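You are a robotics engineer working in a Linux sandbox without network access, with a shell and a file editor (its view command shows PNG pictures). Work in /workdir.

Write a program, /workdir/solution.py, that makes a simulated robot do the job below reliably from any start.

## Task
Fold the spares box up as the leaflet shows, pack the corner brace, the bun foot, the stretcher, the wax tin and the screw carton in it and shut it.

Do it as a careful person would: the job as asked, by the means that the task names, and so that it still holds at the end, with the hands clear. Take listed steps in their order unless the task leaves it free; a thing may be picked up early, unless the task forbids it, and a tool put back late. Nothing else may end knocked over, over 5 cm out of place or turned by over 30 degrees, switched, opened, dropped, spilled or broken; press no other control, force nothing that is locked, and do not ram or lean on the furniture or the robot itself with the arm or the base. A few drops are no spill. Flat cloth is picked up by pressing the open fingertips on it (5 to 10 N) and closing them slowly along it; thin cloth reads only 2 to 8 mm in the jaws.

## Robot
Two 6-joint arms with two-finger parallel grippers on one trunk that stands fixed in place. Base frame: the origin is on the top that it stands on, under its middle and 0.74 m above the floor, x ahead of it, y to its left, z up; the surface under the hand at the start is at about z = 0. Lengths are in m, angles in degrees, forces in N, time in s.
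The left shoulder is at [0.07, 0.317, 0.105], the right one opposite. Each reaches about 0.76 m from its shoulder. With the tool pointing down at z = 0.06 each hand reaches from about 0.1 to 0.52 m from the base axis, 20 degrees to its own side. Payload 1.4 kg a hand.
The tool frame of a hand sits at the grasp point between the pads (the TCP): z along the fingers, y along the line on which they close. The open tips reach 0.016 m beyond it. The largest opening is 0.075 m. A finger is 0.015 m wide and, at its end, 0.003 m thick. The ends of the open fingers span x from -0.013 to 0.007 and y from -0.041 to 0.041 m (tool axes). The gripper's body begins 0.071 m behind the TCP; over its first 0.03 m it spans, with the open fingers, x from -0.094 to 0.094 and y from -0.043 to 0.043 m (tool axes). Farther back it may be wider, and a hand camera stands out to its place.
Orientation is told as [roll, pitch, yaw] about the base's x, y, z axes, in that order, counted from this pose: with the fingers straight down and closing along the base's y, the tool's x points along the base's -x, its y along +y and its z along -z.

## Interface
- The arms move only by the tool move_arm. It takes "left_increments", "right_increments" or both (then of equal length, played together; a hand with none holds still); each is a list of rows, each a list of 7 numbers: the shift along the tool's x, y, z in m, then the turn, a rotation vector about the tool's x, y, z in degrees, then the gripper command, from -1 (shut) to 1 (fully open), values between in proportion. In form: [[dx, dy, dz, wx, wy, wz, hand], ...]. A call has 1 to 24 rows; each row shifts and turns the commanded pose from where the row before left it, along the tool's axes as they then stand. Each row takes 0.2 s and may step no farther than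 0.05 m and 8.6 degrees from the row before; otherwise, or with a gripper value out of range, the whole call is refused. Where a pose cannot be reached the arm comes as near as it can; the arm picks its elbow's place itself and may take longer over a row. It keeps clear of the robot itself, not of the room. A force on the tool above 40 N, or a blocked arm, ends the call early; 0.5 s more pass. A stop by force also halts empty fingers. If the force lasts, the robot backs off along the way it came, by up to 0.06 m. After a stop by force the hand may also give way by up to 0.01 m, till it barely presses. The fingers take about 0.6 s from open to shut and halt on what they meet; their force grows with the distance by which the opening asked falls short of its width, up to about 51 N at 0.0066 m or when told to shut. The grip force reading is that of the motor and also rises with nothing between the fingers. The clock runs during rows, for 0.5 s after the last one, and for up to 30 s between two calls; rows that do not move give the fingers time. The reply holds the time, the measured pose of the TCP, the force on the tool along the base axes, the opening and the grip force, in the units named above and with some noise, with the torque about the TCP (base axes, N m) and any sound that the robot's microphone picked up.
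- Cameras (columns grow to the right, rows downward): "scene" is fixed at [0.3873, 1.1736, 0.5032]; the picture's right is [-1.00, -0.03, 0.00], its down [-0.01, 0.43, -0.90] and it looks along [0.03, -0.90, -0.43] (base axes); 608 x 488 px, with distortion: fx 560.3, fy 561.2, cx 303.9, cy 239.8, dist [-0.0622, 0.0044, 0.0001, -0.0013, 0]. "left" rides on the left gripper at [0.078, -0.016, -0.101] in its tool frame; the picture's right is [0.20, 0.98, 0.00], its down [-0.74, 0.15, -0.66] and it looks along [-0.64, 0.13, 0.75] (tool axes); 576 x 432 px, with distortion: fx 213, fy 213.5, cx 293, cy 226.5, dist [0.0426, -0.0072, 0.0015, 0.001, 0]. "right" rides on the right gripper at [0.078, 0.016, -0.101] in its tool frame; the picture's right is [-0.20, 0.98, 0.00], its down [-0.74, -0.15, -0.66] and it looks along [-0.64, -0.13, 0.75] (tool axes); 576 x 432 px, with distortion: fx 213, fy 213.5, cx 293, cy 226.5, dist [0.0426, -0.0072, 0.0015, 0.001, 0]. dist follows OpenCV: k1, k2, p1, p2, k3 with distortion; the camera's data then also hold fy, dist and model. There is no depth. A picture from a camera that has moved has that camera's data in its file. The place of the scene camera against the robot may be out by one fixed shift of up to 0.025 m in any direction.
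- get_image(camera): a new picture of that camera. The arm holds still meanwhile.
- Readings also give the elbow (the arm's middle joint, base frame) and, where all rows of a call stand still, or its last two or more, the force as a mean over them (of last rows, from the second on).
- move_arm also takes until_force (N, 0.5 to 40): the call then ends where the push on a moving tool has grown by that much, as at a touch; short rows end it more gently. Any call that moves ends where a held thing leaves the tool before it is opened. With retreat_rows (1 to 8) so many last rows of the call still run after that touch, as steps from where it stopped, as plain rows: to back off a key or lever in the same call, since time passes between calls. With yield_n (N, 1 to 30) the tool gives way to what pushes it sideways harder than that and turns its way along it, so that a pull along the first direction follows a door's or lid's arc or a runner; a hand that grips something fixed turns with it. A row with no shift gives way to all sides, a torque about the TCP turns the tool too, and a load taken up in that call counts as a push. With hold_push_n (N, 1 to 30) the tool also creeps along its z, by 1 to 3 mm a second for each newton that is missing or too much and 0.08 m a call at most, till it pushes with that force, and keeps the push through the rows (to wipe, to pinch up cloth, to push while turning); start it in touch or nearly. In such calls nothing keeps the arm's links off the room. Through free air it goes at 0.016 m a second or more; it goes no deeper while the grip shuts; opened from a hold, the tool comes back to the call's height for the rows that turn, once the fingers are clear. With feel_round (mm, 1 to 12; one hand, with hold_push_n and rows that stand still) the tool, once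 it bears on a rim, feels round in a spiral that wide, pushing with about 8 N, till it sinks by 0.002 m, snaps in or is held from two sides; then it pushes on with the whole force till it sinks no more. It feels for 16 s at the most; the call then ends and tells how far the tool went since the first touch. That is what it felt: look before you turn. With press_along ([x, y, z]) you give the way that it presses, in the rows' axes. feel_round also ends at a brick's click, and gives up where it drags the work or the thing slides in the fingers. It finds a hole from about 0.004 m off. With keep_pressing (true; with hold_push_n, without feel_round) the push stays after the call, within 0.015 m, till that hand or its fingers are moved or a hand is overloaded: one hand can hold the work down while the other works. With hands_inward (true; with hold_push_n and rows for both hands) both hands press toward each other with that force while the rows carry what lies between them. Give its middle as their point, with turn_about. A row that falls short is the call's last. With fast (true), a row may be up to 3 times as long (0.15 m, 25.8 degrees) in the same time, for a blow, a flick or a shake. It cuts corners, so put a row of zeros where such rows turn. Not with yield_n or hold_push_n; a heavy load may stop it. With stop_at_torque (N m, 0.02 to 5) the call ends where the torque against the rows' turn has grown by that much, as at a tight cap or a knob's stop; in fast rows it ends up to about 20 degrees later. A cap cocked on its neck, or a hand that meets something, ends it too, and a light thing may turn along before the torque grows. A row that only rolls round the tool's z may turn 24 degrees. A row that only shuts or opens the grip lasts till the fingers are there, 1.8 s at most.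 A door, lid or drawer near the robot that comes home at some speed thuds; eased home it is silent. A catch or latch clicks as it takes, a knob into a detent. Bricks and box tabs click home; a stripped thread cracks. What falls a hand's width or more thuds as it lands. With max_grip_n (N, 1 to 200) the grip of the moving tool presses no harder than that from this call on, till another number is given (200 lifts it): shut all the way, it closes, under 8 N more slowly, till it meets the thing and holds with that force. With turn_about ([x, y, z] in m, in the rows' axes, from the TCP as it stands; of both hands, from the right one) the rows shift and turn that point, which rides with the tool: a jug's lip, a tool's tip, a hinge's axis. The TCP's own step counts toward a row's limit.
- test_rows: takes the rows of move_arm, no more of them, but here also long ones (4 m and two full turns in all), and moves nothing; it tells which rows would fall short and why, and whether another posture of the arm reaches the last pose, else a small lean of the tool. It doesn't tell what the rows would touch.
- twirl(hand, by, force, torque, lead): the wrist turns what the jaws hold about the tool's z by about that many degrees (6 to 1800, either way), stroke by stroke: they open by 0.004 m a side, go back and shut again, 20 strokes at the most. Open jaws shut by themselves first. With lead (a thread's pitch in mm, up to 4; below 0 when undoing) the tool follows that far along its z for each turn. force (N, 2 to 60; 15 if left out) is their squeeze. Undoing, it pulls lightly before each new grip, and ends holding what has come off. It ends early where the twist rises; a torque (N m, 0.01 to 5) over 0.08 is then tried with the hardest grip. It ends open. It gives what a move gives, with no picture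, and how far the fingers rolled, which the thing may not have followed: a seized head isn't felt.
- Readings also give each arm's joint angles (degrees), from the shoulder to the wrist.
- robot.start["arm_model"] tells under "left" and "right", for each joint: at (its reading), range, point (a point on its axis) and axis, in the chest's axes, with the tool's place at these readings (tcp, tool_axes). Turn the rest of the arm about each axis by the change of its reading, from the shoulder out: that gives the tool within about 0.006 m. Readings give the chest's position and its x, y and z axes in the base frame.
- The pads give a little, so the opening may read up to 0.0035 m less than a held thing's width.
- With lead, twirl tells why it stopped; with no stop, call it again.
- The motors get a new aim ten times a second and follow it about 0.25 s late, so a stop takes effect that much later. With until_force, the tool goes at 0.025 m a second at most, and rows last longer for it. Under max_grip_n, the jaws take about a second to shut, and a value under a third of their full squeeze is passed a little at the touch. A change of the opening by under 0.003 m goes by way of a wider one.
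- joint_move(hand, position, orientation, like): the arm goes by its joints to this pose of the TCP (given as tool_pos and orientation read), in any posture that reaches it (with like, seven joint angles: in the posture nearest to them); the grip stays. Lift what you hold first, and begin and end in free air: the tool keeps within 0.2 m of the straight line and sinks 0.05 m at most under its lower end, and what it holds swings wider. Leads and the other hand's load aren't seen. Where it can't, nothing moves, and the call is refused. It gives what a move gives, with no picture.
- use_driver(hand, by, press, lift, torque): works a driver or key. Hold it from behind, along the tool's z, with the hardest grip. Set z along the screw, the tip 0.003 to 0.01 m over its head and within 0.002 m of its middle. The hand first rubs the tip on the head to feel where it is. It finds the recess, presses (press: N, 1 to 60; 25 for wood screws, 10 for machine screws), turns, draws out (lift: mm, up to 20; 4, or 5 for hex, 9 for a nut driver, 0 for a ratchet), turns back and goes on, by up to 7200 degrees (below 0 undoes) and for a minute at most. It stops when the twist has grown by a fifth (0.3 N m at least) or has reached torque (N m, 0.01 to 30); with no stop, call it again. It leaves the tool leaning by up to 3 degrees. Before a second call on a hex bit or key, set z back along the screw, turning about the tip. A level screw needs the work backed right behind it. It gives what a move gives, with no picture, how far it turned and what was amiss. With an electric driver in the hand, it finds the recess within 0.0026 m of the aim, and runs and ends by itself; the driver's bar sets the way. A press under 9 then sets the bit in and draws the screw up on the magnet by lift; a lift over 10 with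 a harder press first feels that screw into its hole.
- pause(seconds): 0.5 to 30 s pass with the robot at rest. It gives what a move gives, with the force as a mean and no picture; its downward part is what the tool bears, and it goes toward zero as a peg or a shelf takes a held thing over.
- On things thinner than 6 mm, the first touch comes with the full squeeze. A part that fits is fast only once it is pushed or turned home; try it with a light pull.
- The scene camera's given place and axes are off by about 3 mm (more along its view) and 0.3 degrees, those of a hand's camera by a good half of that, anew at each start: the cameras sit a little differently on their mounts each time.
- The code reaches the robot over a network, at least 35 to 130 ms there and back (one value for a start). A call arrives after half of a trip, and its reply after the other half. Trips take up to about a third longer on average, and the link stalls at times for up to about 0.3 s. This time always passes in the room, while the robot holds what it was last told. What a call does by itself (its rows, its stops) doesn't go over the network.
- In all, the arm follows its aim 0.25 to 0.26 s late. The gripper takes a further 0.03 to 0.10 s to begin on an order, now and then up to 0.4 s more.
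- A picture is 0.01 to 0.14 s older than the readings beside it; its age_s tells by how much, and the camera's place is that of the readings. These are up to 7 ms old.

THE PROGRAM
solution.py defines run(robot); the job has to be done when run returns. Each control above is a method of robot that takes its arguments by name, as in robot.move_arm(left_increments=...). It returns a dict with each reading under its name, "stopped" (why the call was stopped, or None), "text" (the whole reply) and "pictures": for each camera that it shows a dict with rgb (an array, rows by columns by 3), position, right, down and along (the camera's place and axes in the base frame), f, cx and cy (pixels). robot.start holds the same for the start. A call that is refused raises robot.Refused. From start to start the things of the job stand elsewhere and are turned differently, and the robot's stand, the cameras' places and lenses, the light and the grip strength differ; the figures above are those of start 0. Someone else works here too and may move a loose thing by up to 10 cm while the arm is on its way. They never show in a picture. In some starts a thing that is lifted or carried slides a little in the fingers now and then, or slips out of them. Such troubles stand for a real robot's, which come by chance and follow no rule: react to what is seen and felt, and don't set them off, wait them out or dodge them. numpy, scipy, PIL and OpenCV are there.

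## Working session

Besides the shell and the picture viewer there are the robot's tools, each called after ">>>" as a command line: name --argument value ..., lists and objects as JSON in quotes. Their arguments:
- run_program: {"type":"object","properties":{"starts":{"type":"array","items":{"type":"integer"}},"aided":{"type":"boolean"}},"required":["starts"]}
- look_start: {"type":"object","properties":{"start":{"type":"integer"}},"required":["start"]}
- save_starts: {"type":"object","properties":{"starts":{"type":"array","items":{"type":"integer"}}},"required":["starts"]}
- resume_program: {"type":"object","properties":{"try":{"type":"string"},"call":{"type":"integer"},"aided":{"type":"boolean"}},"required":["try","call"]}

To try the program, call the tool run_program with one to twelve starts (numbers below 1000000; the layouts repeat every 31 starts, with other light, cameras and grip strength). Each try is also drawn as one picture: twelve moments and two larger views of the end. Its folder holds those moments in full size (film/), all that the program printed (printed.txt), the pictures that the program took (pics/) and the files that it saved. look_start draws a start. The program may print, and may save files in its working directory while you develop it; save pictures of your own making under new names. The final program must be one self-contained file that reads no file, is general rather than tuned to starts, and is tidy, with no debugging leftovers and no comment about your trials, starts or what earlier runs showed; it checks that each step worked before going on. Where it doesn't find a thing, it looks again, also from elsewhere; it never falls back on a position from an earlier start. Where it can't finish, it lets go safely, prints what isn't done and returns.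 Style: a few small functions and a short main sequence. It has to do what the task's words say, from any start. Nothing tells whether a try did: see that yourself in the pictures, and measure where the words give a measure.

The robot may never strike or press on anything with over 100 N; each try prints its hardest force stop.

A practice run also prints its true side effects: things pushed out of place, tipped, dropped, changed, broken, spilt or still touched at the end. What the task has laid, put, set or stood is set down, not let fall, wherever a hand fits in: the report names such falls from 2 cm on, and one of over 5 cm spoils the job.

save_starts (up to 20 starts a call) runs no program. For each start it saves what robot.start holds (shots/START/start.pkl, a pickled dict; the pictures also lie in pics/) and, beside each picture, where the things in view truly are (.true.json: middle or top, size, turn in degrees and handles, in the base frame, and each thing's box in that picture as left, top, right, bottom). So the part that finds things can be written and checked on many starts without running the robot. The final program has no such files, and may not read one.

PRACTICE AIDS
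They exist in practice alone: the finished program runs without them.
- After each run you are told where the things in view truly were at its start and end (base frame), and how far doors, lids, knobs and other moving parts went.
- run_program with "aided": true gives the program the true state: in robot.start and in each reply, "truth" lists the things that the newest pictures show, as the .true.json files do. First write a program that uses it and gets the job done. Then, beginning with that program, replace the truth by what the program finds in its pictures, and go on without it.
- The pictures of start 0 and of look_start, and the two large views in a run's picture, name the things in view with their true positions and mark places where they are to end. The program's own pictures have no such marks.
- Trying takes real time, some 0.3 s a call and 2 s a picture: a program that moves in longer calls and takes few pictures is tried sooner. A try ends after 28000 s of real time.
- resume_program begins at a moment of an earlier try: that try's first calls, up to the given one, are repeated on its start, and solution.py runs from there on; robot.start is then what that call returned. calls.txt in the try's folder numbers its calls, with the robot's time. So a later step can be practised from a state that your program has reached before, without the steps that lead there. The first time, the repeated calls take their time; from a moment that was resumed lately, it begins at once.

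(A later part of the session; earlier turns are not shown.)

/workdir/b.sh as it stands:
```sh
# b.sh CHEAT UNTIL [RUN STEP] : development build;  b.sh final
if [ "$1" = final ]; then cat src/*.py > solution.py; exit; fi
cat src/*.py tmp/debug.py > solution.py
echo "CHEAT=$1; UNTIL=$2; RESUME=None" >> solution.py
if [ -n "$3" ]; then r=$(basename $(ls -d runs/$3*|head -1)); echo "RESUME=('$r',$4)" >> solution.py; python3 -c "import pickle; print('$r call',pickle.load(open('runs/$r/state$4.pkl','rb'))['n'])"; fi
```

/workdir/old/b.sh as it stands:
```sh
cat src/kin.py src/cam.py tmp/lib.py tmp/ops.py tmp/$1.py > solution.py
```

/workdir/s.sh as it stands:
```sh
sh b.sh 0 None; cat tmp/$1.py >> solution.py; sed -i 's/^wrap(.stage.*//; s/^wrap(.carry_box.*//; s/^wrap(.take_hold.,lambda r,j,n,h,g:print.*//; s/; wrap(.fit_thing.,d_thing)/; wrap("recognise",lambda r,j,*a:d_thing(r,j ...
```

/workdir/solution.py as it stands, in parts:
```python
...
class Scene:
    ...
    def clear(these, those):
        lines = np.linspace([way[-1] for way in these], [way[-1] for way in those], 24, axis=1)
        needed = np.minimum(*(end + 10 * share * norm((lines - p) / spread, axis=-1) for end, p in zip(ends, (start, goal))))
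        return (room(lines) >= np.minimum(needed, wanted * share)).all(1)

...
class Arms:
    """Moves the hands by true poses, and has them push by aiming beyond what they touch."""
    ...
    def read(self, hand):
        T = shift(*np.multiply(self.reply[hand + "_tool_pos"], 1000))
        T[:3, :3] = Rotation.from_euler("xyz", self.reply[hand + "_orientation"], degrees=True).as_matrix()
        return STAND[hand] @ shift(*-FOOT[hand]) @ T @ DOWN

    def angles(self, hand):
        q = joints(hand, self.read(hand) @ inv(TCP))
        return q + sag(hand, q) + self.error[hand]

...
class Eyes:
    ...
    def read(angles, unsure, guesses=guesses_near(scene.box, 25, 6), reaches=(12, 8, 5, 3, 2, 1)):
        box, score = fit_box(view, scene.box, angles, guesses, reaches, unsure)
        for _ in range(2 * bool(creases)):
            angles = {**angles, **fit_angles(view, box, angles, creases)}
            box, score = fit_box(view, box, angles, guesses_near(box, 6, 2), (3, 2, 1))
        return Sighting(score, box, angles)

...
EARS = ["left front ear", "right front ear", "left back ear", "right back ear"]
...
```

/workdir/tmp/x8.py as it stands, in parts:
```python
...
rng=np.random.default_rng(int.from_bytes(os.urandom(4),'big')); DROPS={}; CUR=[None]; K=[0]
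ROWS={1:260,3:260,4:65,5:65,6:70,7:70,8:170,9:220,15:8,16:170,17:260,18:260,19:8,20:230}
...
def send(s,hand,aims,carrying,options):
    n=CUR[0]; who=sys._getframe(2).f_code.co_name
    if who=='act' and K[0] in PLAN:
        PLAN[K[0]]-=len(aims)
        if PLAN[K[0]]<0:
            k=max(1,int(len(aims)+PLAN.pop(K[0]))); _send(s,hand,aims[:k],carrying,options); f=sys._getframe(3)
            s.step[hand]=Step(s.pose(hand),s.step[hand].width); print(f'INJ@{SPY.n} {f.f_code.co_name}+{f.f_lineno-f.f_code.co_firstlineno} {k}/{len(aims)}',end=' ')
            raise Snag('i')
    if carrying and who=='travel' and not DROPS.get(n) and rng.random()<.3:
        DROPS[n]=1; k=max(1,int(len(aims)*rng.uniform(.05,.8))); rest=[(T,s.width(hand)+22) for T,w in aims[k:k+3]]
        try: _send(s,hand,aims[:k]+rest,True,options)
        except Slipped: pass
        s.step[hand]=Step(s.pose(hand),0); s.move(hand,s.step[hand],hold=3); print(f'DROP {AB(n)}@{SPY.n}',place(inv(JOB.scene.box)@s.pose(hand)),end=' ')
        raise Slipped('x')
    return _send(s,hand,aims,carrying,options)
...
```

```bash
cd /workdir && cp solution.py tmp/solution113.py; ls runs/113_start200/ runs/113_start200/pics | tail -12; cat > tmp/ver.py <<'E'
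import glob,sys,cv2,numpy as np
ims=[]
for d in sorted(glob.glob(f'/workdir/runs/{sys.argv[1]}_start*')):
    P=sorted(glob.glob(d+'/pics/*left.png'),key=lambda f:int(f.split('/')[-1].split('_')[0]))
    for p in(P[-3],P[-1]):
        im=cv2.imread(p)[0:290,20:560]; im=cv2.resize(im,(450,242),interpolation=cv2.INTER_AREA); cv2.putText(im,d[-3:]+' '+p.split('/')[-1][:4],(5,18),0,.55,(0,0,255),2); ims.append(im)
ims+=[ims[0]*0]*(-len(ims)%4)
cv2.imwrite('/workdir/tmp/a.png',np.vstack([np.hstack(ims[i:i+4]) for i in range(0,len(ims),4)]))
E
python3 tmp/ver.py 113
```

```text
603_left.json
603_left.png
636_left.json
636_left.png
638_left.json
638_left.png
645_left.json
645_left.png
649_left.json
649_left.png
670_left.json
670_left.png
```

View /workdir/tmp/a.png

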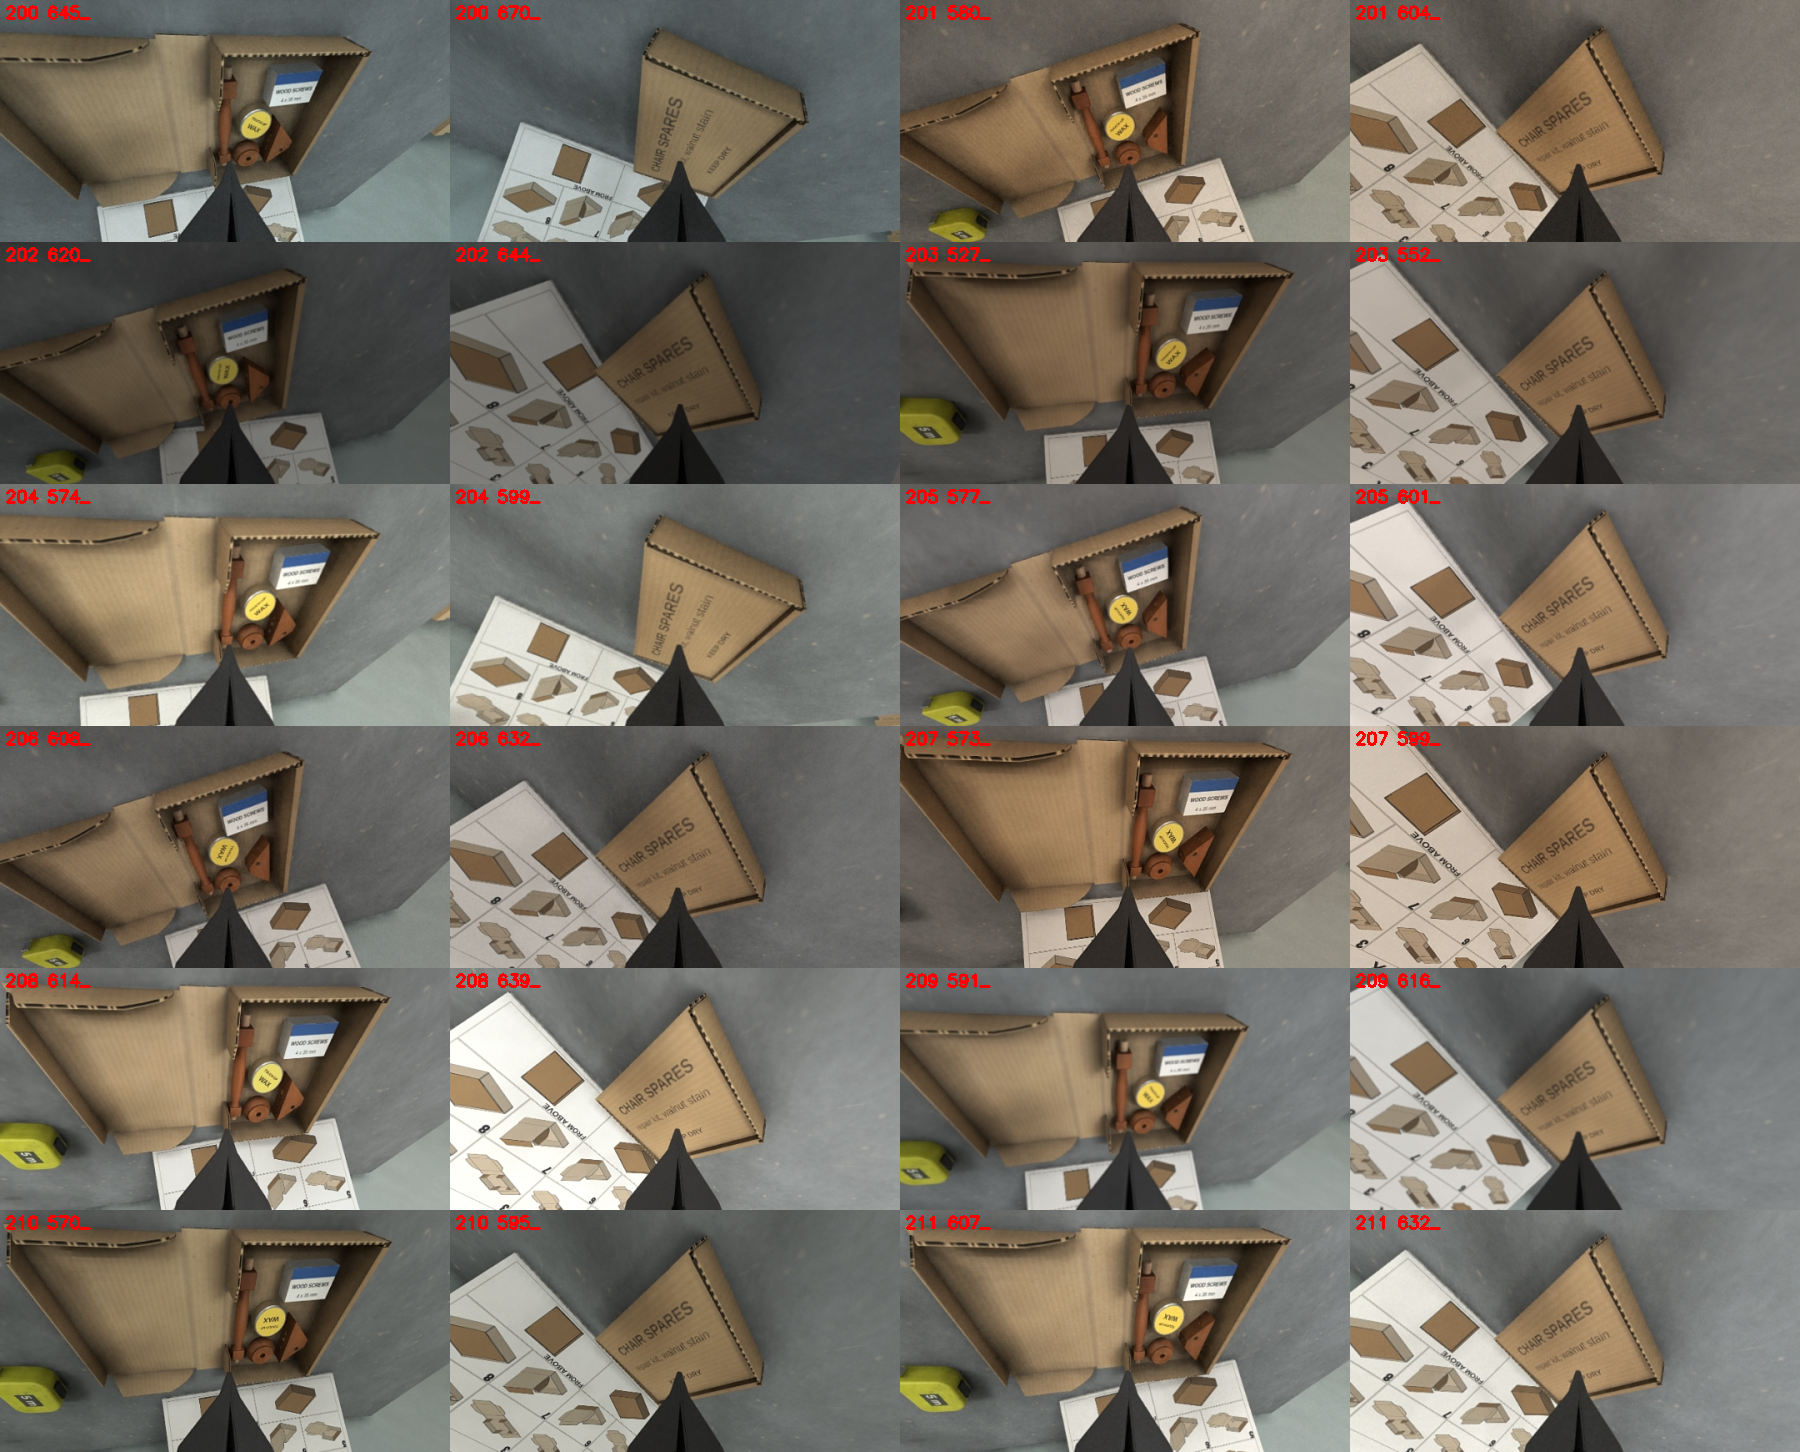

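```bash
cd /workdir && ls runs/113_start200; head -3 runs/113_start200/calls.txt | cut -c1-200; for s in 200 204 206 209 210 211; do echo $s $(wc -l < runs/113_start$s/calls.txt); grep -n -i "force\b\|stopped\|click" runs/113_start$s/calls.txt | cut -c1-160 | head -5; done; grep -h "Trying" runs/103_start*/printed.txt | cut -c1-70 | sort | uniq -c
```

```text
calls.txt
film
film.png
pics
printed.txt
solution.py
1 0.1 s get_image
2 4.5 s move_arm
3 8.0 s move_arm
200 612
204 544
206 576
209 558
210 539
211 576
      2 Trying again: it slipped from the fingers.
      1 Trying again: the corner brace has moved.
      1 Trying again: the flap stands at only 83 degrees.
      1 Trying again: the flap stands at only 94 degrees.
     12 Trying again: the inner wall didn't roll in.
      1 Trying again: the left arm fell short (out of reach).
      1 Trying again: the left arm fell short (stopped in row 3 (left hand): t
      1 Trying again: the left arm fell short (stopped in row 4 (left hand): t
      2 Trying again: the left arm fell short (stopped in row 5 (left hand): t
      1 Trying again: the right arm fell short (out of reach).
      1 Trying again: the right side stands at only 73 degrees.
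      1 Trying again: the right side stands at only 74 degrees.
      1 Trying again: the screw carton has moved.
      1 Trying again: the screw carton isn't gripped right.
      1 Trying again: the tabs didn't click into their slots.
```

View /workdir/runs/113_start206/film.png

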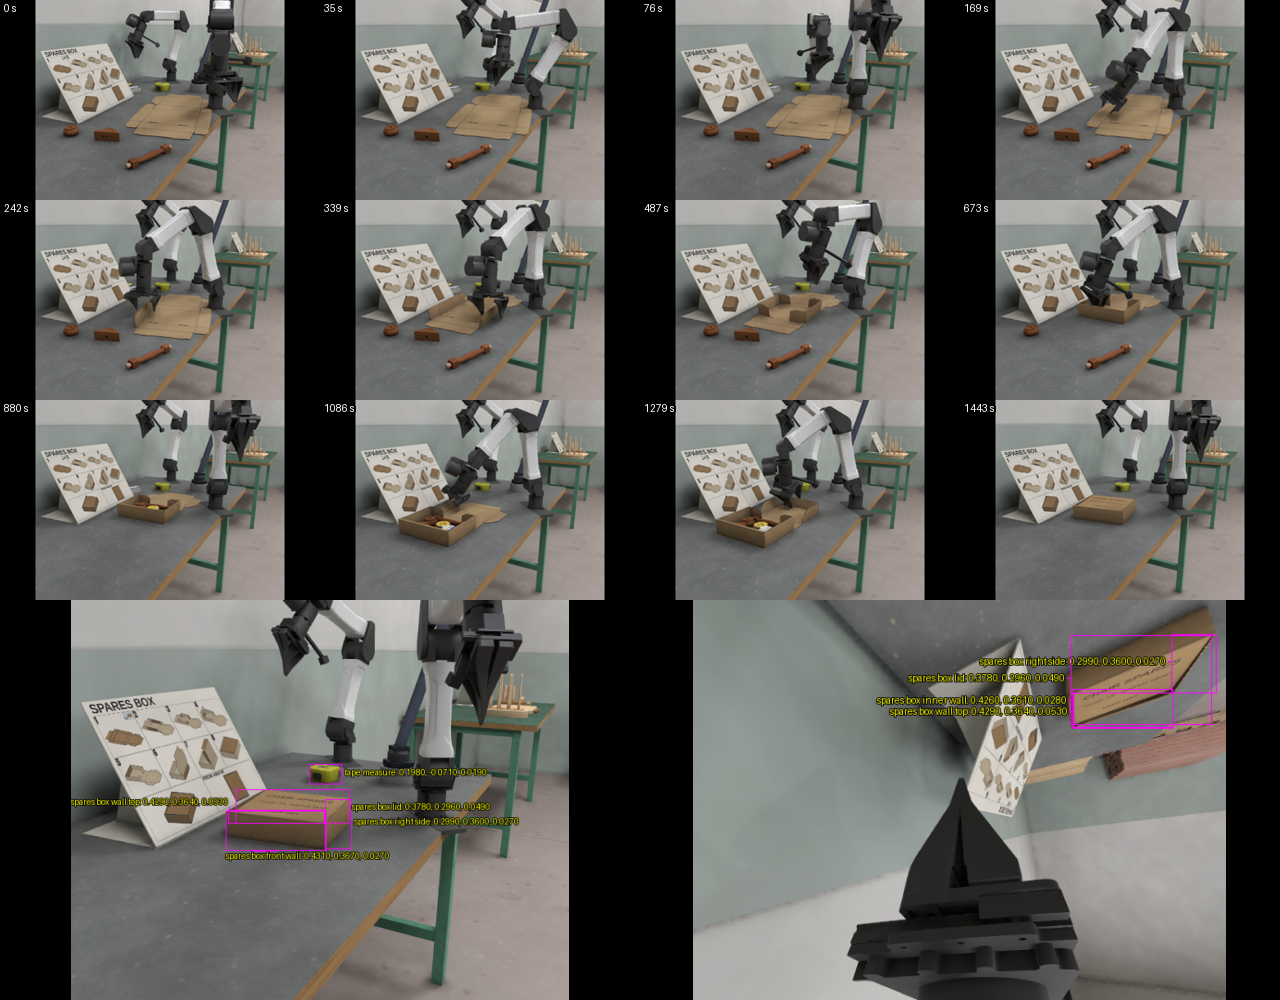

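```bash
cd /workdir && python3 - <<'E'
s=open('tmp/x8.py').read()
import re
s=re.sub(r'ROWS=.*\nPLAN=.*\n','ROWS={4:30,5:30,6:40,7:40,21:190}\nPLAN={int(k):rng.uniform(0,ROWS[k])+12*(k==21) for k in [*rng.choice([4,5,5,6,7],2),21]}\n',s)
s=s.replace('rng.random()<.3:','rng.random()<.2:')
s+='''
_te=turn_ear; FORCE=[rng.choice(EARS[2:])]
def turn_ear(job,name,far,least):
    if name in FORCE: FORCE.clear(); job.scene.angles[name]=80; print('FORCE-EAR',end=' ')
    return _te(job,name,far,least)
_int=Arms.interrupted
def interrupted(s,hand,carrying):
    why=s.reply['stopped'] or 'reach'
    if 'held thing' not in why:
        f=[f for f in traceback.extract_stack() if f.name not in('w','send','move','act','interrupted','set_jaws')][-1]
        print(f"STOP@{SPY.n}:{'F' if 'force' in why else why[:20]}:{f.name}:{f.lineno}",end=' ')
    return _int(s,hand,carrying)
Arms.interrupted=interrupted
'''
open('tmp/x9.py','w').write(s)
E
sh s.sh x9; grep -n "^PLAN\|^ROWS" solution.py
```

```text
2052:ROWS={4:30,5:30,6:40,7:40,21:190}
2053:PLAN={int(k):rng.uniform(0,ROWS[k])+12*(k==21) for k in [*rng.choice([4,5,5,6,7],2),21]}
```

>>> run_program --starts '[212,213,214,215,216,217,218,219,220,221]' --aided true

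```text
start 212: the program ran to its end; ended at 1699 s after 692 calls; force stops 0; side effects: none; picture: runs/114_start212/film.png
truly, at the start (base frame, m): spares box middle [0.364, 0.357, 0.002], turned 103.0 degrees; corner brace middle [0.454, 0.599, 0.016], turned 90.0 degrees; spares box inside top [0.362, 0.356, 0.003], turned 103.0 degrees; bun foot middle [0.61, 0.49, 0.014], turned -96.0 degrees; stretcher middle [0.715, 0.59, 0.011], turned 17.0 degrees; wax tin middle [0.261, -0.162, 0.011], turned 124.0 degrees; screw carton middle [0.39, -0.174, 0.013], turned 179.0 degrees; spares box right back ear middle [0.229, 0.455, 0.002], turned to 0.0 degrees (shut 90.0, open 0.0); spares box right side middle [0.335, 0.48, 0.002], turned to 0.0 degrees (shut 90.0, open 0.0); spares box right lid wing middle [0.126, 0.421, 0.002], turned to 0.0 degrees (shut 90.0, open 0.0); tape measure middle [0.198, -0.071, 0.019], turned -49.0 degrees; spares box right front ear middle [0.442, 0.505, 0.002], turned to -0.0 degrees (shut 90.0, open 0.0); spares box back wall middle [0.257, 0.332, 0.002], turned to -0.0 degrees (shut 90.0, open 0.0); spares box lid middle [0.155, 0.308, 0.002], turned to 0.0 degrees (shut 90.0, open 0.0); spares box lid flap middle [0.058, 0.285, 0.002], turned to 0.0 degrees (shut 90.0, open 0.0); spares box front wall middle [0.471, 0.382, 0.002], turned to -0.0 degrees (shut 90.0, open 0.0)
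truly, at the end (base frame, m): spares box middle [0.394, 0.303, 0.002], turned 146.0 degrees; spares box right lid wing middle [0.312, 0.355, 0.029], turned to 89.6 degrees (shut 90.0, open 0.0); spares box right side middle [0.309, 0.36, 0.027], turned to 89.5 degrees (shut 90.0, open 0.0); spares box right back ear middle [0.288, 0.277, 0.027], turned to 90.3 degrees (shut 90.0, open 0.0); spares box lid middle [0.391, 0.299, 0.049], turned to 92.2 degrees (shut 90.0, open 0.0); spares box back wall middle [0.347, 0.233, 0.027], turned to 90.5 degrees (shut 90.0, open 0.0); spares box wall top middle [0.439, 0.37, 0.053], turned to 79.3 degrees (shut 90.0, open 0.0); spares box inner wall middle [0.437, 0.367, 0.029], turned to 99.8 degrees (shut 90.0, open 0.0); spares box front wall middle [0.441, 0.373, 0.027], turned to 89.5 degrees (shut 90.0, open 0.0); spares box left side middle [0.478, 0.246, 0.027], turned to 89.5 degrees (shut 90.0, open 0.0); tape measure middle [0.198, -0.071, 0.019], turned -49.0 degrees; leaflet middle [0.573, 0.112, 0.133], turned -135.0 degrees
truly, parts that move: spares box right back ear turns from 90 (shut) to 0 (open) degrees: 0 at the start, -13.3 to 167.8 on the way, 90.3 at the end; spares box right side turns from 90 (shut) to 0 (open) degrees: 0 at the start, 0 to 141 on the way, 89.5 at the end; spares box right lid wing turns from 90 (shut) to 0 (open) degrees: 0 at the start, 0 to 156.9 on the way, 89.6 at the end; spares box right front ear turns from 90 (shut) to 0 (open) degrees: -0 at the start, -13.3 to 136.7 on the way, 89.6 at the end; spares box back wall turns from 90 (shut) to 0 (open) degrees: -0 at the start, -3 to 90.5 on the way, 90.5 at the end; spares box lid turns from 90 (shut) to 0 (open) degrees: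 0 at the start, -0.5 to 92.2 on the way, 92.2 at the end; spares box lid flap turns from 90 (shut) to 0 (open) degrees: 0 at the start, 0 to 172 on the way, 99.8 at the end; spares box front wall turns from 90 (shut) to 0 (open) degrees: -0 at the start, -0.8 to 90.9 on the way, 89.5 at the end
|0@0 <wax tin 60 err[-0. -4.] 0 s0.47 t0> |1@66 LS=-1 ~the left side stands at only -1 degrees
LS=75 ~the left side stands at only 75 degrees
LS=82 |2@144 |3@153 RS=81 |4@179 LFE=78 |5@194 INJ@199 bend+5 8/34 ~i
RFE=26 RFE=79/None |6@223 LBE=91 |7@239 INJ@252 bend+5 2/36 ~i
RBE=15 RBE=93 |8@279 IW=48 |9@307 !333 ['heard: click, click']
FW=88 |10@338 |11@356 !366 ['heard: thud']
DROP BF@367 [ 88. 210. 106.] ~x
[wood28 1.01] [wood28 1.01] [wood28 1.01] |12@395 |13@431 |14@470 ~it slipped from the fingers
[carton26 0.94] |15@523 LBE=89 RBE=88 FORCE-EAR RBE=91 |16@542 |17@553 LW=63 |18@578 RW=90 |19@604 FLA=100 |20@635 |21@644 INJ@661 shut+17 8/27 ~i
BW=48 LID=31 BW=91 LID=88/92.2 DONE 692 1698.5 cpu170

start 213: the program ran to its end; ended at 1411 s after 580 calls; force stops 1, the hardest at 40 N; side effects: none; picture: runs/114_start213/film.png
truly, at the start (base frame, m): spares box middle [0.318, 0.328, 0.002], turned 117.0 degrees; corner brace middle [0.466, 0.549, 0.016], turned 138.0 degrees; spares box inside top [0.316, 0.327, 0.003], turned 117.0 degrees; bun foot middle [0.537, 0.641, 0.014], turned 157.0 degrees; stretcher middle [0.639, 0.526, 0.011], turned 165.0 degrees; wax tin middle [0.319, -0.112, 0.011], turned -126.0 degrees; screw carton middle [0.151, -0.177, 0.013], turned 166.0 degrees; spares box right side middle [0.261, 0.441, 0.002], turned to 0.0 degrees (shut 90.0, open 0.0); spares box right back ear middle [0.163, 0.392, 0.002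], turned to 0.0 degrees (shut 90.0, open 0.0); spares box right front ear middle [0.359, 0.491, 0.002], turned to -0.0 degrees (shut 90.0, open 0.0); tape measure middle [0.198, -0.071, 0.019], turned -49.0 degrees; spares box right lid wing middle [0.071, 0.335, 0.002], turned to 0.0 degrees (shut 90.0, open 0.0); spares box back wall middle [0.22, 0.279, 0.002], turned to -0.0 degrees (shut 90.0, open 0.0); spares box front wall middle [0.416, 0.377, 0.002], turned to -0.0 degrees (shut 90.0, open 0.0); spares box lid middle [0.126, 0.232, 0.002], turned to 0.0 degrees (shut 90.0, open 0.0); spares box wall top middle [0.442, 0.39, 0.002], turned to -0.0 degrees (shut 90.0, open 0.0)
truly, at the end (base frame, m): spares box middle [0.38, 0.305, 0.002], turned 145.0 degrees; spares box right lid wing middle [0.3, 0.357, 0.029], turned to 95.5 degrees (shut 90.0, open 0.0); spares box right side middle [0.296, 0.363, 0.027], turned to 89.5 degrees (shut 90.0, open 0.0); spares box lid middle [0.377, 0.301, 0.049], turned to 92.2 degrees (shut 90.0, open 0.0); spares box right back ear middle [0.274, 0.28, 0.027], turned to 90.0 degrees (shut 90.0, open 0.0); spares box wall top middle [0.426, 0.372, 0.053], turned to 83.6 degrees (shut 90.0, open 0.0); spares box back wall middle [0.332, 0.236, 0.027], turned to 90.5 degrees (shut 90.0, open 0.0); spares box inner wall middle [0.423, 0.369, 0.028], turned to 95.6 degrees (shut 90.0, open 0.0); spares box front wall middle [0.427, 0.374, 0.027], turned to 89.5 degrees (shut 90.0, open 0.0); spares box left lid wing middle [0.459, 0.248, 0.029], turned to 87.9 degrees (shut 90.0, open 0.0); spares box left side middle [0.463, 0.247, 0.027], turned to 89.5 degrees (shut 90.0, open 0.0); tape measure middle [0.198, -0.071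, 0.019], turned -49.0 degrees; leaflet middle [0.556, 0.126, 0.133], turned -127.0 degrees
truly, parts that move: spares box right side turns from 90 (shut) to 0 (open) degrees: 0 at the start, 0 to 140.6 on the way, 89.5 at the end; spares box right back ear turns from 90 (shut) to 0 (open) degrees: 0 at the start, -12.5 to 168.4 on the way, 90 at the end; spares box right front ear turns from 90 (shut) to 0 (open) degrees: -0 at the start, -12.5 to 136.9 on the way, 89.6 at the end; spares box right lid wing turns from 90 (shut) to 0 (open) degrees: 0 at the start, 0 to 166.8 on the way, 95.5 at the end; spares box back wall turns from 90 (shut) to 0 (open) degrees: -0 at the start, -3.5 to 90.5 on the way, 90.5 at the end; spares box front wall turns from 90 (shut) to 0 (open) degrees: -0 at the start, -0.6 to 91.2 on the way, 89.5 at the end; spares box lid turns from 90 (shut) to 0 (open) degrees: 0 at the start, -0.4 to 92.2 on the way, 92.2 at the end; spares box wall top turns from 90 (shut) to 0 (open) degrees: -0 at the start, -1.8 to 90.2 on the way, 83.6 at the end
|0@0 <screw carton 61 err[  2. -15.] -17 s0.49 t0> |1@65 LS=84 |2@97 |3@106 RS=86/81.3 |4@137 LFE=79 |5@152 RFE=75/None |6@163 INJ@168 pin+8 4/10 ~i
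LBE=91/88.4 |7@190 INJ@200 bend+5 13/36 ~i
RBE=2/60.8 ~the fingers missed the card
RBE=60 RBE=90 |8@244 IW=48 |9@277 !301 ['heard: click, click']
FW=88 |10@307 |11@325 |12@344 |13@363 |14@402 |15@441 |16@441 |17@450 LW=65 |18@475 STOP@491:F:lever:1422 RW=96 |19@509 FLA=98 |20@544 |21@553 INJ@571 press_home+5 7/23 BW=89 LID=89/92.2 DONE 580 1411.3 cpu130

start 214: the program ran to its end; ended at 1688 s after 686 calls; force stops 1, the hardest at 40 N; side effects: none; picture: runs/114_start214/film.png
truly, at the start (base frame, m): spares box middle [0.358, 0.342, 0.002], turned 130.0 degrees; corner brace middle [0.389, 0.591, 0.016], turned 163.0 degrees; spares box inside top [0.357, 0.341, 0.003], turned 130.0 degrees; bun foot middle [0.627, 0.464, 0.014], turned 166.0 degrees; stretcher middle [0.544, 0.643, 0.011], turned -67.0 degrees; wax tin middle [0.16, -0.198, 0.011], turned -1.0 degrees; screw carton middle [0.411, -0.112, 0.013], turned -115.0 degrees; spares box right side middle [0.277, 0.439, 0.002], turned to 0.0 degrees (shut 90.0, open 0.0); spares box right back ear middle [0.193, 0.369, 0.002], turned to 0.0 degrees (shut 90.0, open 0.0); spares box right front ear middle [0.362, 0.51, 0.002], turned to -0.0 degrees (shut 90.0, open 0.0); tape measure middle [0.198, -0.071, 0.019], turned -49.0 degrees; spares box right lid wing middle [0.117, 0.292, 0.002], turned to 0.0 degrees (shut 90.0, open 0.0); spares box back wall middle [0.274, 0.272, 0.002], turned to -0.0 degrees (shut 90.0, open 0.0); spares box front wall middle [0.443, 0.412, 0.002], turned to -0.0 degrees (shut 90.0, open 0.0); spares box wall top middle [0.465, 0.431, 0.002], turned to -0.0 degrees (shut 90.0, open 0.0); spares box lid middle [0.194, 0.205, 0.002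], turned to 0.0 degrees (shut 90.0, open 0.0)
truly, at the end (base frame, m): spares box middle [0.368, 0.311, 0.002], turned 145.0 degrees; spares box right lid wing middle [0.287, 0.364, 0.029], turned to 90.9 degrees (shut 90.0, open 0.0); spares box right side middle [0.284, 0.368, 0.027], turned to 89.5 degrees (shut 90.0, open 0.0); spares box right back ear middle [0.262, 0.286, 0.027], turned to 90.0 degrees (shut 90.0, open 0.0); spares box lid middle [0.366, 0.307, 0.049], turned to 92.2 degrees (shut 90.0, open 0.0); spares box wall top middle [0.414, 0.377, 0.053], turned to 82.1 degrees (shut 90.0, open 0.0); spares box back wall middle [0.321, 0.242, 0.027], turned to 90.5 degrees (shut 90.0, open 0.0); spares box inner wall middle [0.412, 0.374, 0.028], turned to 97.0 degrees (shut 90.0, open 0.0); spares box front wall middle [0.416, 0.38, 0.027], turned to 89.5 degrees (shut 90.0, open 0.0); spares box left lid wing middle [0.447, 0.253, 0.029], turned to 87.9 degrees (shut 90.0, open 0.0); spares box left side middle [0.452, 0.253, 0.027], turned to 89.5 degrees (shut 90.0, open 0.0); tape measure middle [0.198, -0.071, 0.019], turned -49.0 degrees; leaflet middle [0.635, 0.135, 0.133], turned -138.0 degrees
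truly, parts that move: spares box right side turns from 90 (shut) to 0 (open) degrees: 0 at the start, 0 to 140.8 on the way, 89.5 at the end; spares box right back ear turns from 90 (shut) to 0 (open) degrees: 0 at the start, -12.8 to 169.1 on the way, 90 at the end; spares box right front ear turns from 90 (shut) to 0 (open) degrees: -0 at the start, -12.9 to 136.3 on the way, 89.6 at the end; spares box right lid wing turns from 90 (shut) to 0 (open) degrees: 0 at the start, 0 to 159.6 on the way, 90.9 at the end; spares box back wall turns from 90 (shut) to 0 (open) degrees: -0 at the start, -3.4 to 90.5 on the way, 90.5 at the end; spares box front wall turns from 90 (shut) to 0 (open) degrees: -0 at the start, -0.6 to 91 on the way, 89.5 at the end; spares box wall top turns from 90 (shut) to 0 (open) degrees: -0 at the start, -1.8 to 91.4 on the way, 82.1 at the end; spares box lid turns from 90 (shut) to 0 (open) degrees: 0 at the start, -1.3 to 92.2 on the way, 92.2 at the end
|0@0 <wax tin 61 err[ 2. -7.] 0 s0.63 t0> |1@63 STOP@85:F:lever:1424 ~the left arm fell short (stopped in row 7 (left hand): the f
LS=58 LS=84 |2@115 |3@124 RS=85/81.3 |4@158 LFE=78 |5@173 RFE=75/None |6@184 INJ@194 bend+5 10/39 ~i
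LBE=38 LBE=90 |7@218 INJ@221 bend+2 1/5 ~i
RBE=1 RBE=91 |8@245 IW=50 |9@280 !305 ['heard: click, click']
FW=88 |10@310 |11@328 |12@347 ~the stretcher isn't gripped right
|13@398 DROP WT@430 [  34. -118.   87.] ~x
[yellow21 0.90] |14@461 |15@499 LBE=88 FORCE-EAR LBE=90 RBE=90 |16@518 |17@530 LW=65 |18@556 RW=92 |19@590 !615 ["left: row 1 (row 1: the arm can't take that pose from this posture; short by 0.0 m and 3.0 degrees)"]
STOP@615:reach:lever:1425 ~the left arm fell short (out of reach)
FLA=64/66.9 FLA=99 |20@632 |21@641 INJ@653 swing_over+11 31/82 ~i
BW=23 LID=-2/None STOP@681:stopped in row 23 (r:press_home:1895 BW=89 LID=89/92.2 DONE 686 1687.5 cpu174

start 215: the program ran to its end; ended at 1685 s after 695 calls; force stops 1, the hardest at 40 N; side effects: none; picture: runs/114_start215/film.png
truly, at the start (base frame, m): spares box middle [0.279, 0.344, 0.002], turned 153.0 degrees; corner brace middle [0.551, 0.531, 0.016], turned -178.0 degrees; spares box inside top [0.279, 0.343, 0.003], turned 153.0 degrees; bun foot middle [0.629, 0.448, 0.014], turned -169.0 degrees; stretcher middle [0.439, 0.617, 0.011], turned -32.0 degrees; wax tin middle [0.328, -0.114, 0.011], turned -176.0 degrees; screw carton middle [0.255, -0.192, 0.013], turned -82.0 degrees; spares box right front ear middle [0.217, 0.5, 0.002], turned to -0.0 degrees (shut 90.0, open 0.0); spares box right side middle [0.166, 0.402, 0.002], turned to 0.0 degrees (shut 90.0, open 0.0); spares box front wall middle [0.33, 0.442, 0.002], turned to -0.0 degrees (shut 90.0, open 0.0); spares box wall top middle [0.343, 0.468, 0.002], turned to -0.0 degrees (shut 90.0, open 0.0); spares box inner wall middle [0.356, 0.493, 0.002], turned to -0.0 degrees (shut 90.0, open 0.0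); tape measure middle [0.198, -0.071, 0.019], turned -49.0 degrees; spares box right back ear middle [0.117, 0.305, 0.002], turned to 0.0 degrees (shut 90.0, open 0.0); spares box back wall middle [0.229, 0.247, 0.002], turned to -0.0 degrees (shut 90.0, open 0.0); spares box left front ear middle [0.443, 0.384, 0.002], turned to -0.0 degrees (shut 90.0, open 0.0)
truly, at the end (base frame, m): spares box middle [0.386, 0.308, 0.002], turned 145.0 degrees; spares box right lid wing middle [0.306, 0.361, 0.029], turned to 95.1 degrees (shut 90.0, open 0.0); spares box right side middle [0.302, 0.366, 0.027], turned to 89.5 degrees (shut 90.0, open 0.0); spares box lid middle [0.383, 0.305, 0.049], turned to 92.0 degrees (shut 90.0, open 0.0); spares box right back ear middle [0.28, 0.284, 0.027], turned to 90.0 degrees (shut 90.0, open 0.0); spares box back wall middle [0.338, 0.239, 0.027], turned to 90.5 degrees (shut 90.0, open 0.0); spares box wall top middle [0.432, 0.375, 0.053], turned to 86.5 degrees (shut 90.0, open 0.0); spares box inner wall middle [0.43, 0.372, 0.028], turned to 92.6 degrees (shut 90.0, open 0.0); spares box front wall middle [0.434, 0.378, 0.027], turned to 89.4 degrees (shut 90.0, open 0.0); spares box left lid wing middle [0.465, 0.251, 0.029], turned to 87.9 degrees (shut 90.0, open 0.0); spares box left side middle [0.47, 0.25, 0.027], turned to 89.5 degrees (shut 90.0, open 0.0); tape measure middle [0.198, -0.071, 0.019], turned -49.0 degrees; leaflet middle [0.577, 0.109, 0.133], turned -133.0 degrees
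truly, parts that move: spares box right front ear turns from 90 (shut) to 0 (open) degrees: -0 at the start, -10.1 to 138.2 on the way, 89.6 at the end; spares box right side turns from 90 (shut) to 0 (open) degrees: 0 at the start, 0 to 139.5 on the way, 89.5 at the end; spares box front wall turns from 90 (shut) to 0 (open) degrees: -0 at the start, -0.3 to 95.3 on the way, 89.4 at the end; spares box wall top turns from 90 (shut) to 0 (open) degrees: -0 at the start, -1.5 to 92.4 on the way, 86.5 at the end; spares box inner wall turns from 90 (shut) to 0 (open) degrees: -0 at the start, -0 to 123.2 on the way, 92.6 at the end; spares box right back ear turns from 90 (shut) to 0 (open) degrees: 0 at the start, -10 to 168.2 on the way, 90 at the end; spares box back wall turns from 90 (shut) to 0 (open) degrees: -0 at the start, -11.8 to 90.5 on the way, 90.5 at the end; spares box left front ear turns from 90 (shut) to 0 (open) degrees: -0 at the start, -10.8 to 137.8 on the way, 89.6 at the end
|0@0 |1@63 STOP@92:F:fold_up:1387 ~the left arm fell short (stopped in row 11 (left hand): the 
LS=67 LS=82 |2@109 |3@118 RS=85/80.4 |4@152 LFE=78 |5@167 INJ@172 bend+5 18/34 ~i
RFE=66/68.6 RFE=78 |6@196 INJ@211 pin+8 1/10 ~i
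LBE=90 |7@233 RBE=90 |8@244 IW=49 |9@276 ~the inner wall didn't roll in
FW=32 IW=48/53.0 !320 ['heard: click, click']
FW=88 |10@325 |11@343 DROP BF@356 [ 97. -11. 101.] ~x
[wood28 0.55] [wood28 0.57] [wood28 0.68] ~it slipped from the fingers
[wood28 0.98] [wood28 0.98] [wood28 0.87] |12@404 |13@423 |14@463 DROP SC@475 [ 210. -278.   86.] ~x
[carton26 1.01] [carton26 1.01] [carton26 0.99] |15@533 LBE=88 FORCE-EAR LBE=88 RBE=89 |16@552 |17@564 LW=62 |18@593 RW=95 |19@628 FLA=98 |20@662 |21@671 INJ@690 press_home+5 16/23 BW=90 LID=91 DONE 695 1684.6 cpu183

start 216: the program ran to its end; ended at 1615 s after 681 calls; force stops 1, the hardest at 40 N; side effects: none; picture: runs/114_start216/film.png
truly, at the start (base frame, m): spares box middle [0.276, 0.364, 0.002], turned 102.0 degrees; corner brace middle [0.552, 0.332, 0.016], turned -142.0 degrees; spares box inside top [0.274, 0.364, 0.003], turned 102.0 degrees; bun foot middle [0.515, 0.511, 0.014], turned -27.0 degrees; stretcher middle [0.741, 0.518, 0.011], turned -17.0 degrees; wax tin middle [0.396, -0.152, 0.011], turned 177.0 degrees; screw carton middle [0.275, -0.23, 0.013], turned 127.0 degrees; spares box right back ear middle [0.143, 0.466, 0.002], turned to 0.0 degrees (shut 90.0, open 0.0); spares box right side middle [0.25, 0.489, 0.002], turned to 0.0 degrees (shut 90.0, open 0.0); spares box right lid wing middle [0.039, 0.434, 0.002], turned to 0.0 degrees (shut 90.0, open 0.0); tape measure middle [0.198, -0.071, 0.019], turned -49.0 degrees; spares box right front ear middle [0.357, 0.511, 0.002], turned to -0.0 degrees (shut 90.0, open 0.0); spares box back wall middle [0.169, 0.342, 0.002], turned to -0.0 degrees (shut 90.0, open 0.0); spares box lid middle [0.066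, 0.32, 0.002], turned to 0.0 degrees (shut 90.0, open 0.0); spares box front wall middle [0.384, 0.387, 0.002], turned to -0.0 degrees (shut 90.0, open 0.0); spares box wall top middle [0.412, 0.393, 0.002], turned to -0.0 degrees (shut 90.0, open 0.0)
truly, at the end (base frame, m): spares box middle [0.374, 0.309, 0.002], turned 145.0 degrees; spares box right lid wing middle [0.295, 0.362, 0.029], turned to 94.8 degrees (shut 90.0, open 0.0); spares box right side middle [0.292, 0.368, 0.027], turned to 89.6 degrees (shut 90.0, open 0.0); spares box right back ear middle [0.268, 0.286, 0.027], turned to 90.4 degrees (shut 90.0, open 0.0); spares box lid middle [0.371, 0.305, 0.049], turned to 92.7 degrees (shut 90.0, open 0.0); spares box back wall middle [0.326, 0.241, 0.027], turned to 89.9 degrees (shut 90.0, open 0.0); spares box wall top middle [0.421, 0.375, 0.053], turned to 86.0 degrees (shut 90.0, open 0.0); spares box inner wall middle [0.419, 0.372, 0.028], turned to 93.1 degrees (shut 90.0, open 0.0); spares box front wall middle [0.423, 0.378, 0.027], turned to 89.4 degrees (shut 90.0, open 0.0); spares box left lid wing middle [0.453, 0.25, 0.029], turned to 87.9 degrees (shut 90.0, open 0.0); spares box left side middle [0.457, 0.25, 0.027], turned to 89.5 degrees (shut 90.0, open 0.0); tape measure middle [0.198, -0.071, 0.019], turned -49.0 degrees; leaflet middle [0.606, 0.161, 0.133], turned -137.0 degrees
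truly, parts that move: spares box right back ear turns from 90 (shut) to 0 (open) degrees: 0 at the start, -13.1 to 168.1 on the way, 90.4 at the end; spares box right side turns from 90 (shut) to 0 (open) degrees: 0 at the start, 0 to 140.9 on the way, 89.6 at the end; spares box right lid wing turns from 90 (shut) to 0 (open) degrees: 0 at the start, 0 to 167.2 on the way, 94.8 at the end; spares box right front ear turns from 90 (shut) to 0 (open) degrees: -0 at the start, -13.1 to 136.6 on the way, 89.6 at the end; spares box back wall turns from 90 (shut) to 0 (open) degrees: -0 at the start, -2.5 to 90.5 on the way, 89.9 at the end; spares box lid turns from 90 (shut) to 0 (open) degrees: 0 at the start, -0.5 to 92.7 on the way, 92.7 at the end; spares box front wall turns from 90 (shut) to 0 (open) degrees: -0 at the start, -0.7 to 91.6 on the way, 89.4 at the end; spares box wall top turns from 90 (shut) to 0 (open) degrees: -0 at the start, -1.7 to 91.3 on the way, 86 at the end
|0@0 <screw carton 61 err[543.   2.] 32 s0.32 t0> |1@65 LS=82 |2@97 |3@125 RS=73/77.7 ~the right side stands at only 73 degrees
RS=86/82.4 |4@174 LFE=79 |5@190 RFE=76/None |6@201 INJ@211 bend+5 19/39 ~i
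LBE=73 LBE=92 |7@238 INJ@243 bend+5 22/36 ~i
RBE=94 RBE=89 |8@268 IW=49 |9@315 !340 ['heard: click, click']
FW=88 |10@345 |11@363 |12@381 <stretcher 383 err[1. 7.] -1 s0.71 t0> DROP STR@392 [ 26. 325.  62.] ~x
[wood21 0.80] [wood21 0.80] [wood21 0.79] |13@440 |14@478 |15@517 LBE=89 RBE=90 FORCE-EAR RBE=92 |16@535 |17@547 STOP@563:F:lever:1422 LW=63 |18@572 RW=97 |19@608 FLA=98 |20@642 |21@651 INJ@671 press_home+11 5/16 ~i
BW=89 LID=89/92.7 DONE 681 1615.1 cpu159

start 217: the program ran to its end; ended at 1668 s after 662 calls; force stops 4, the hardest at 40 N; side effects: none; picture: runs/114_start217/film.png
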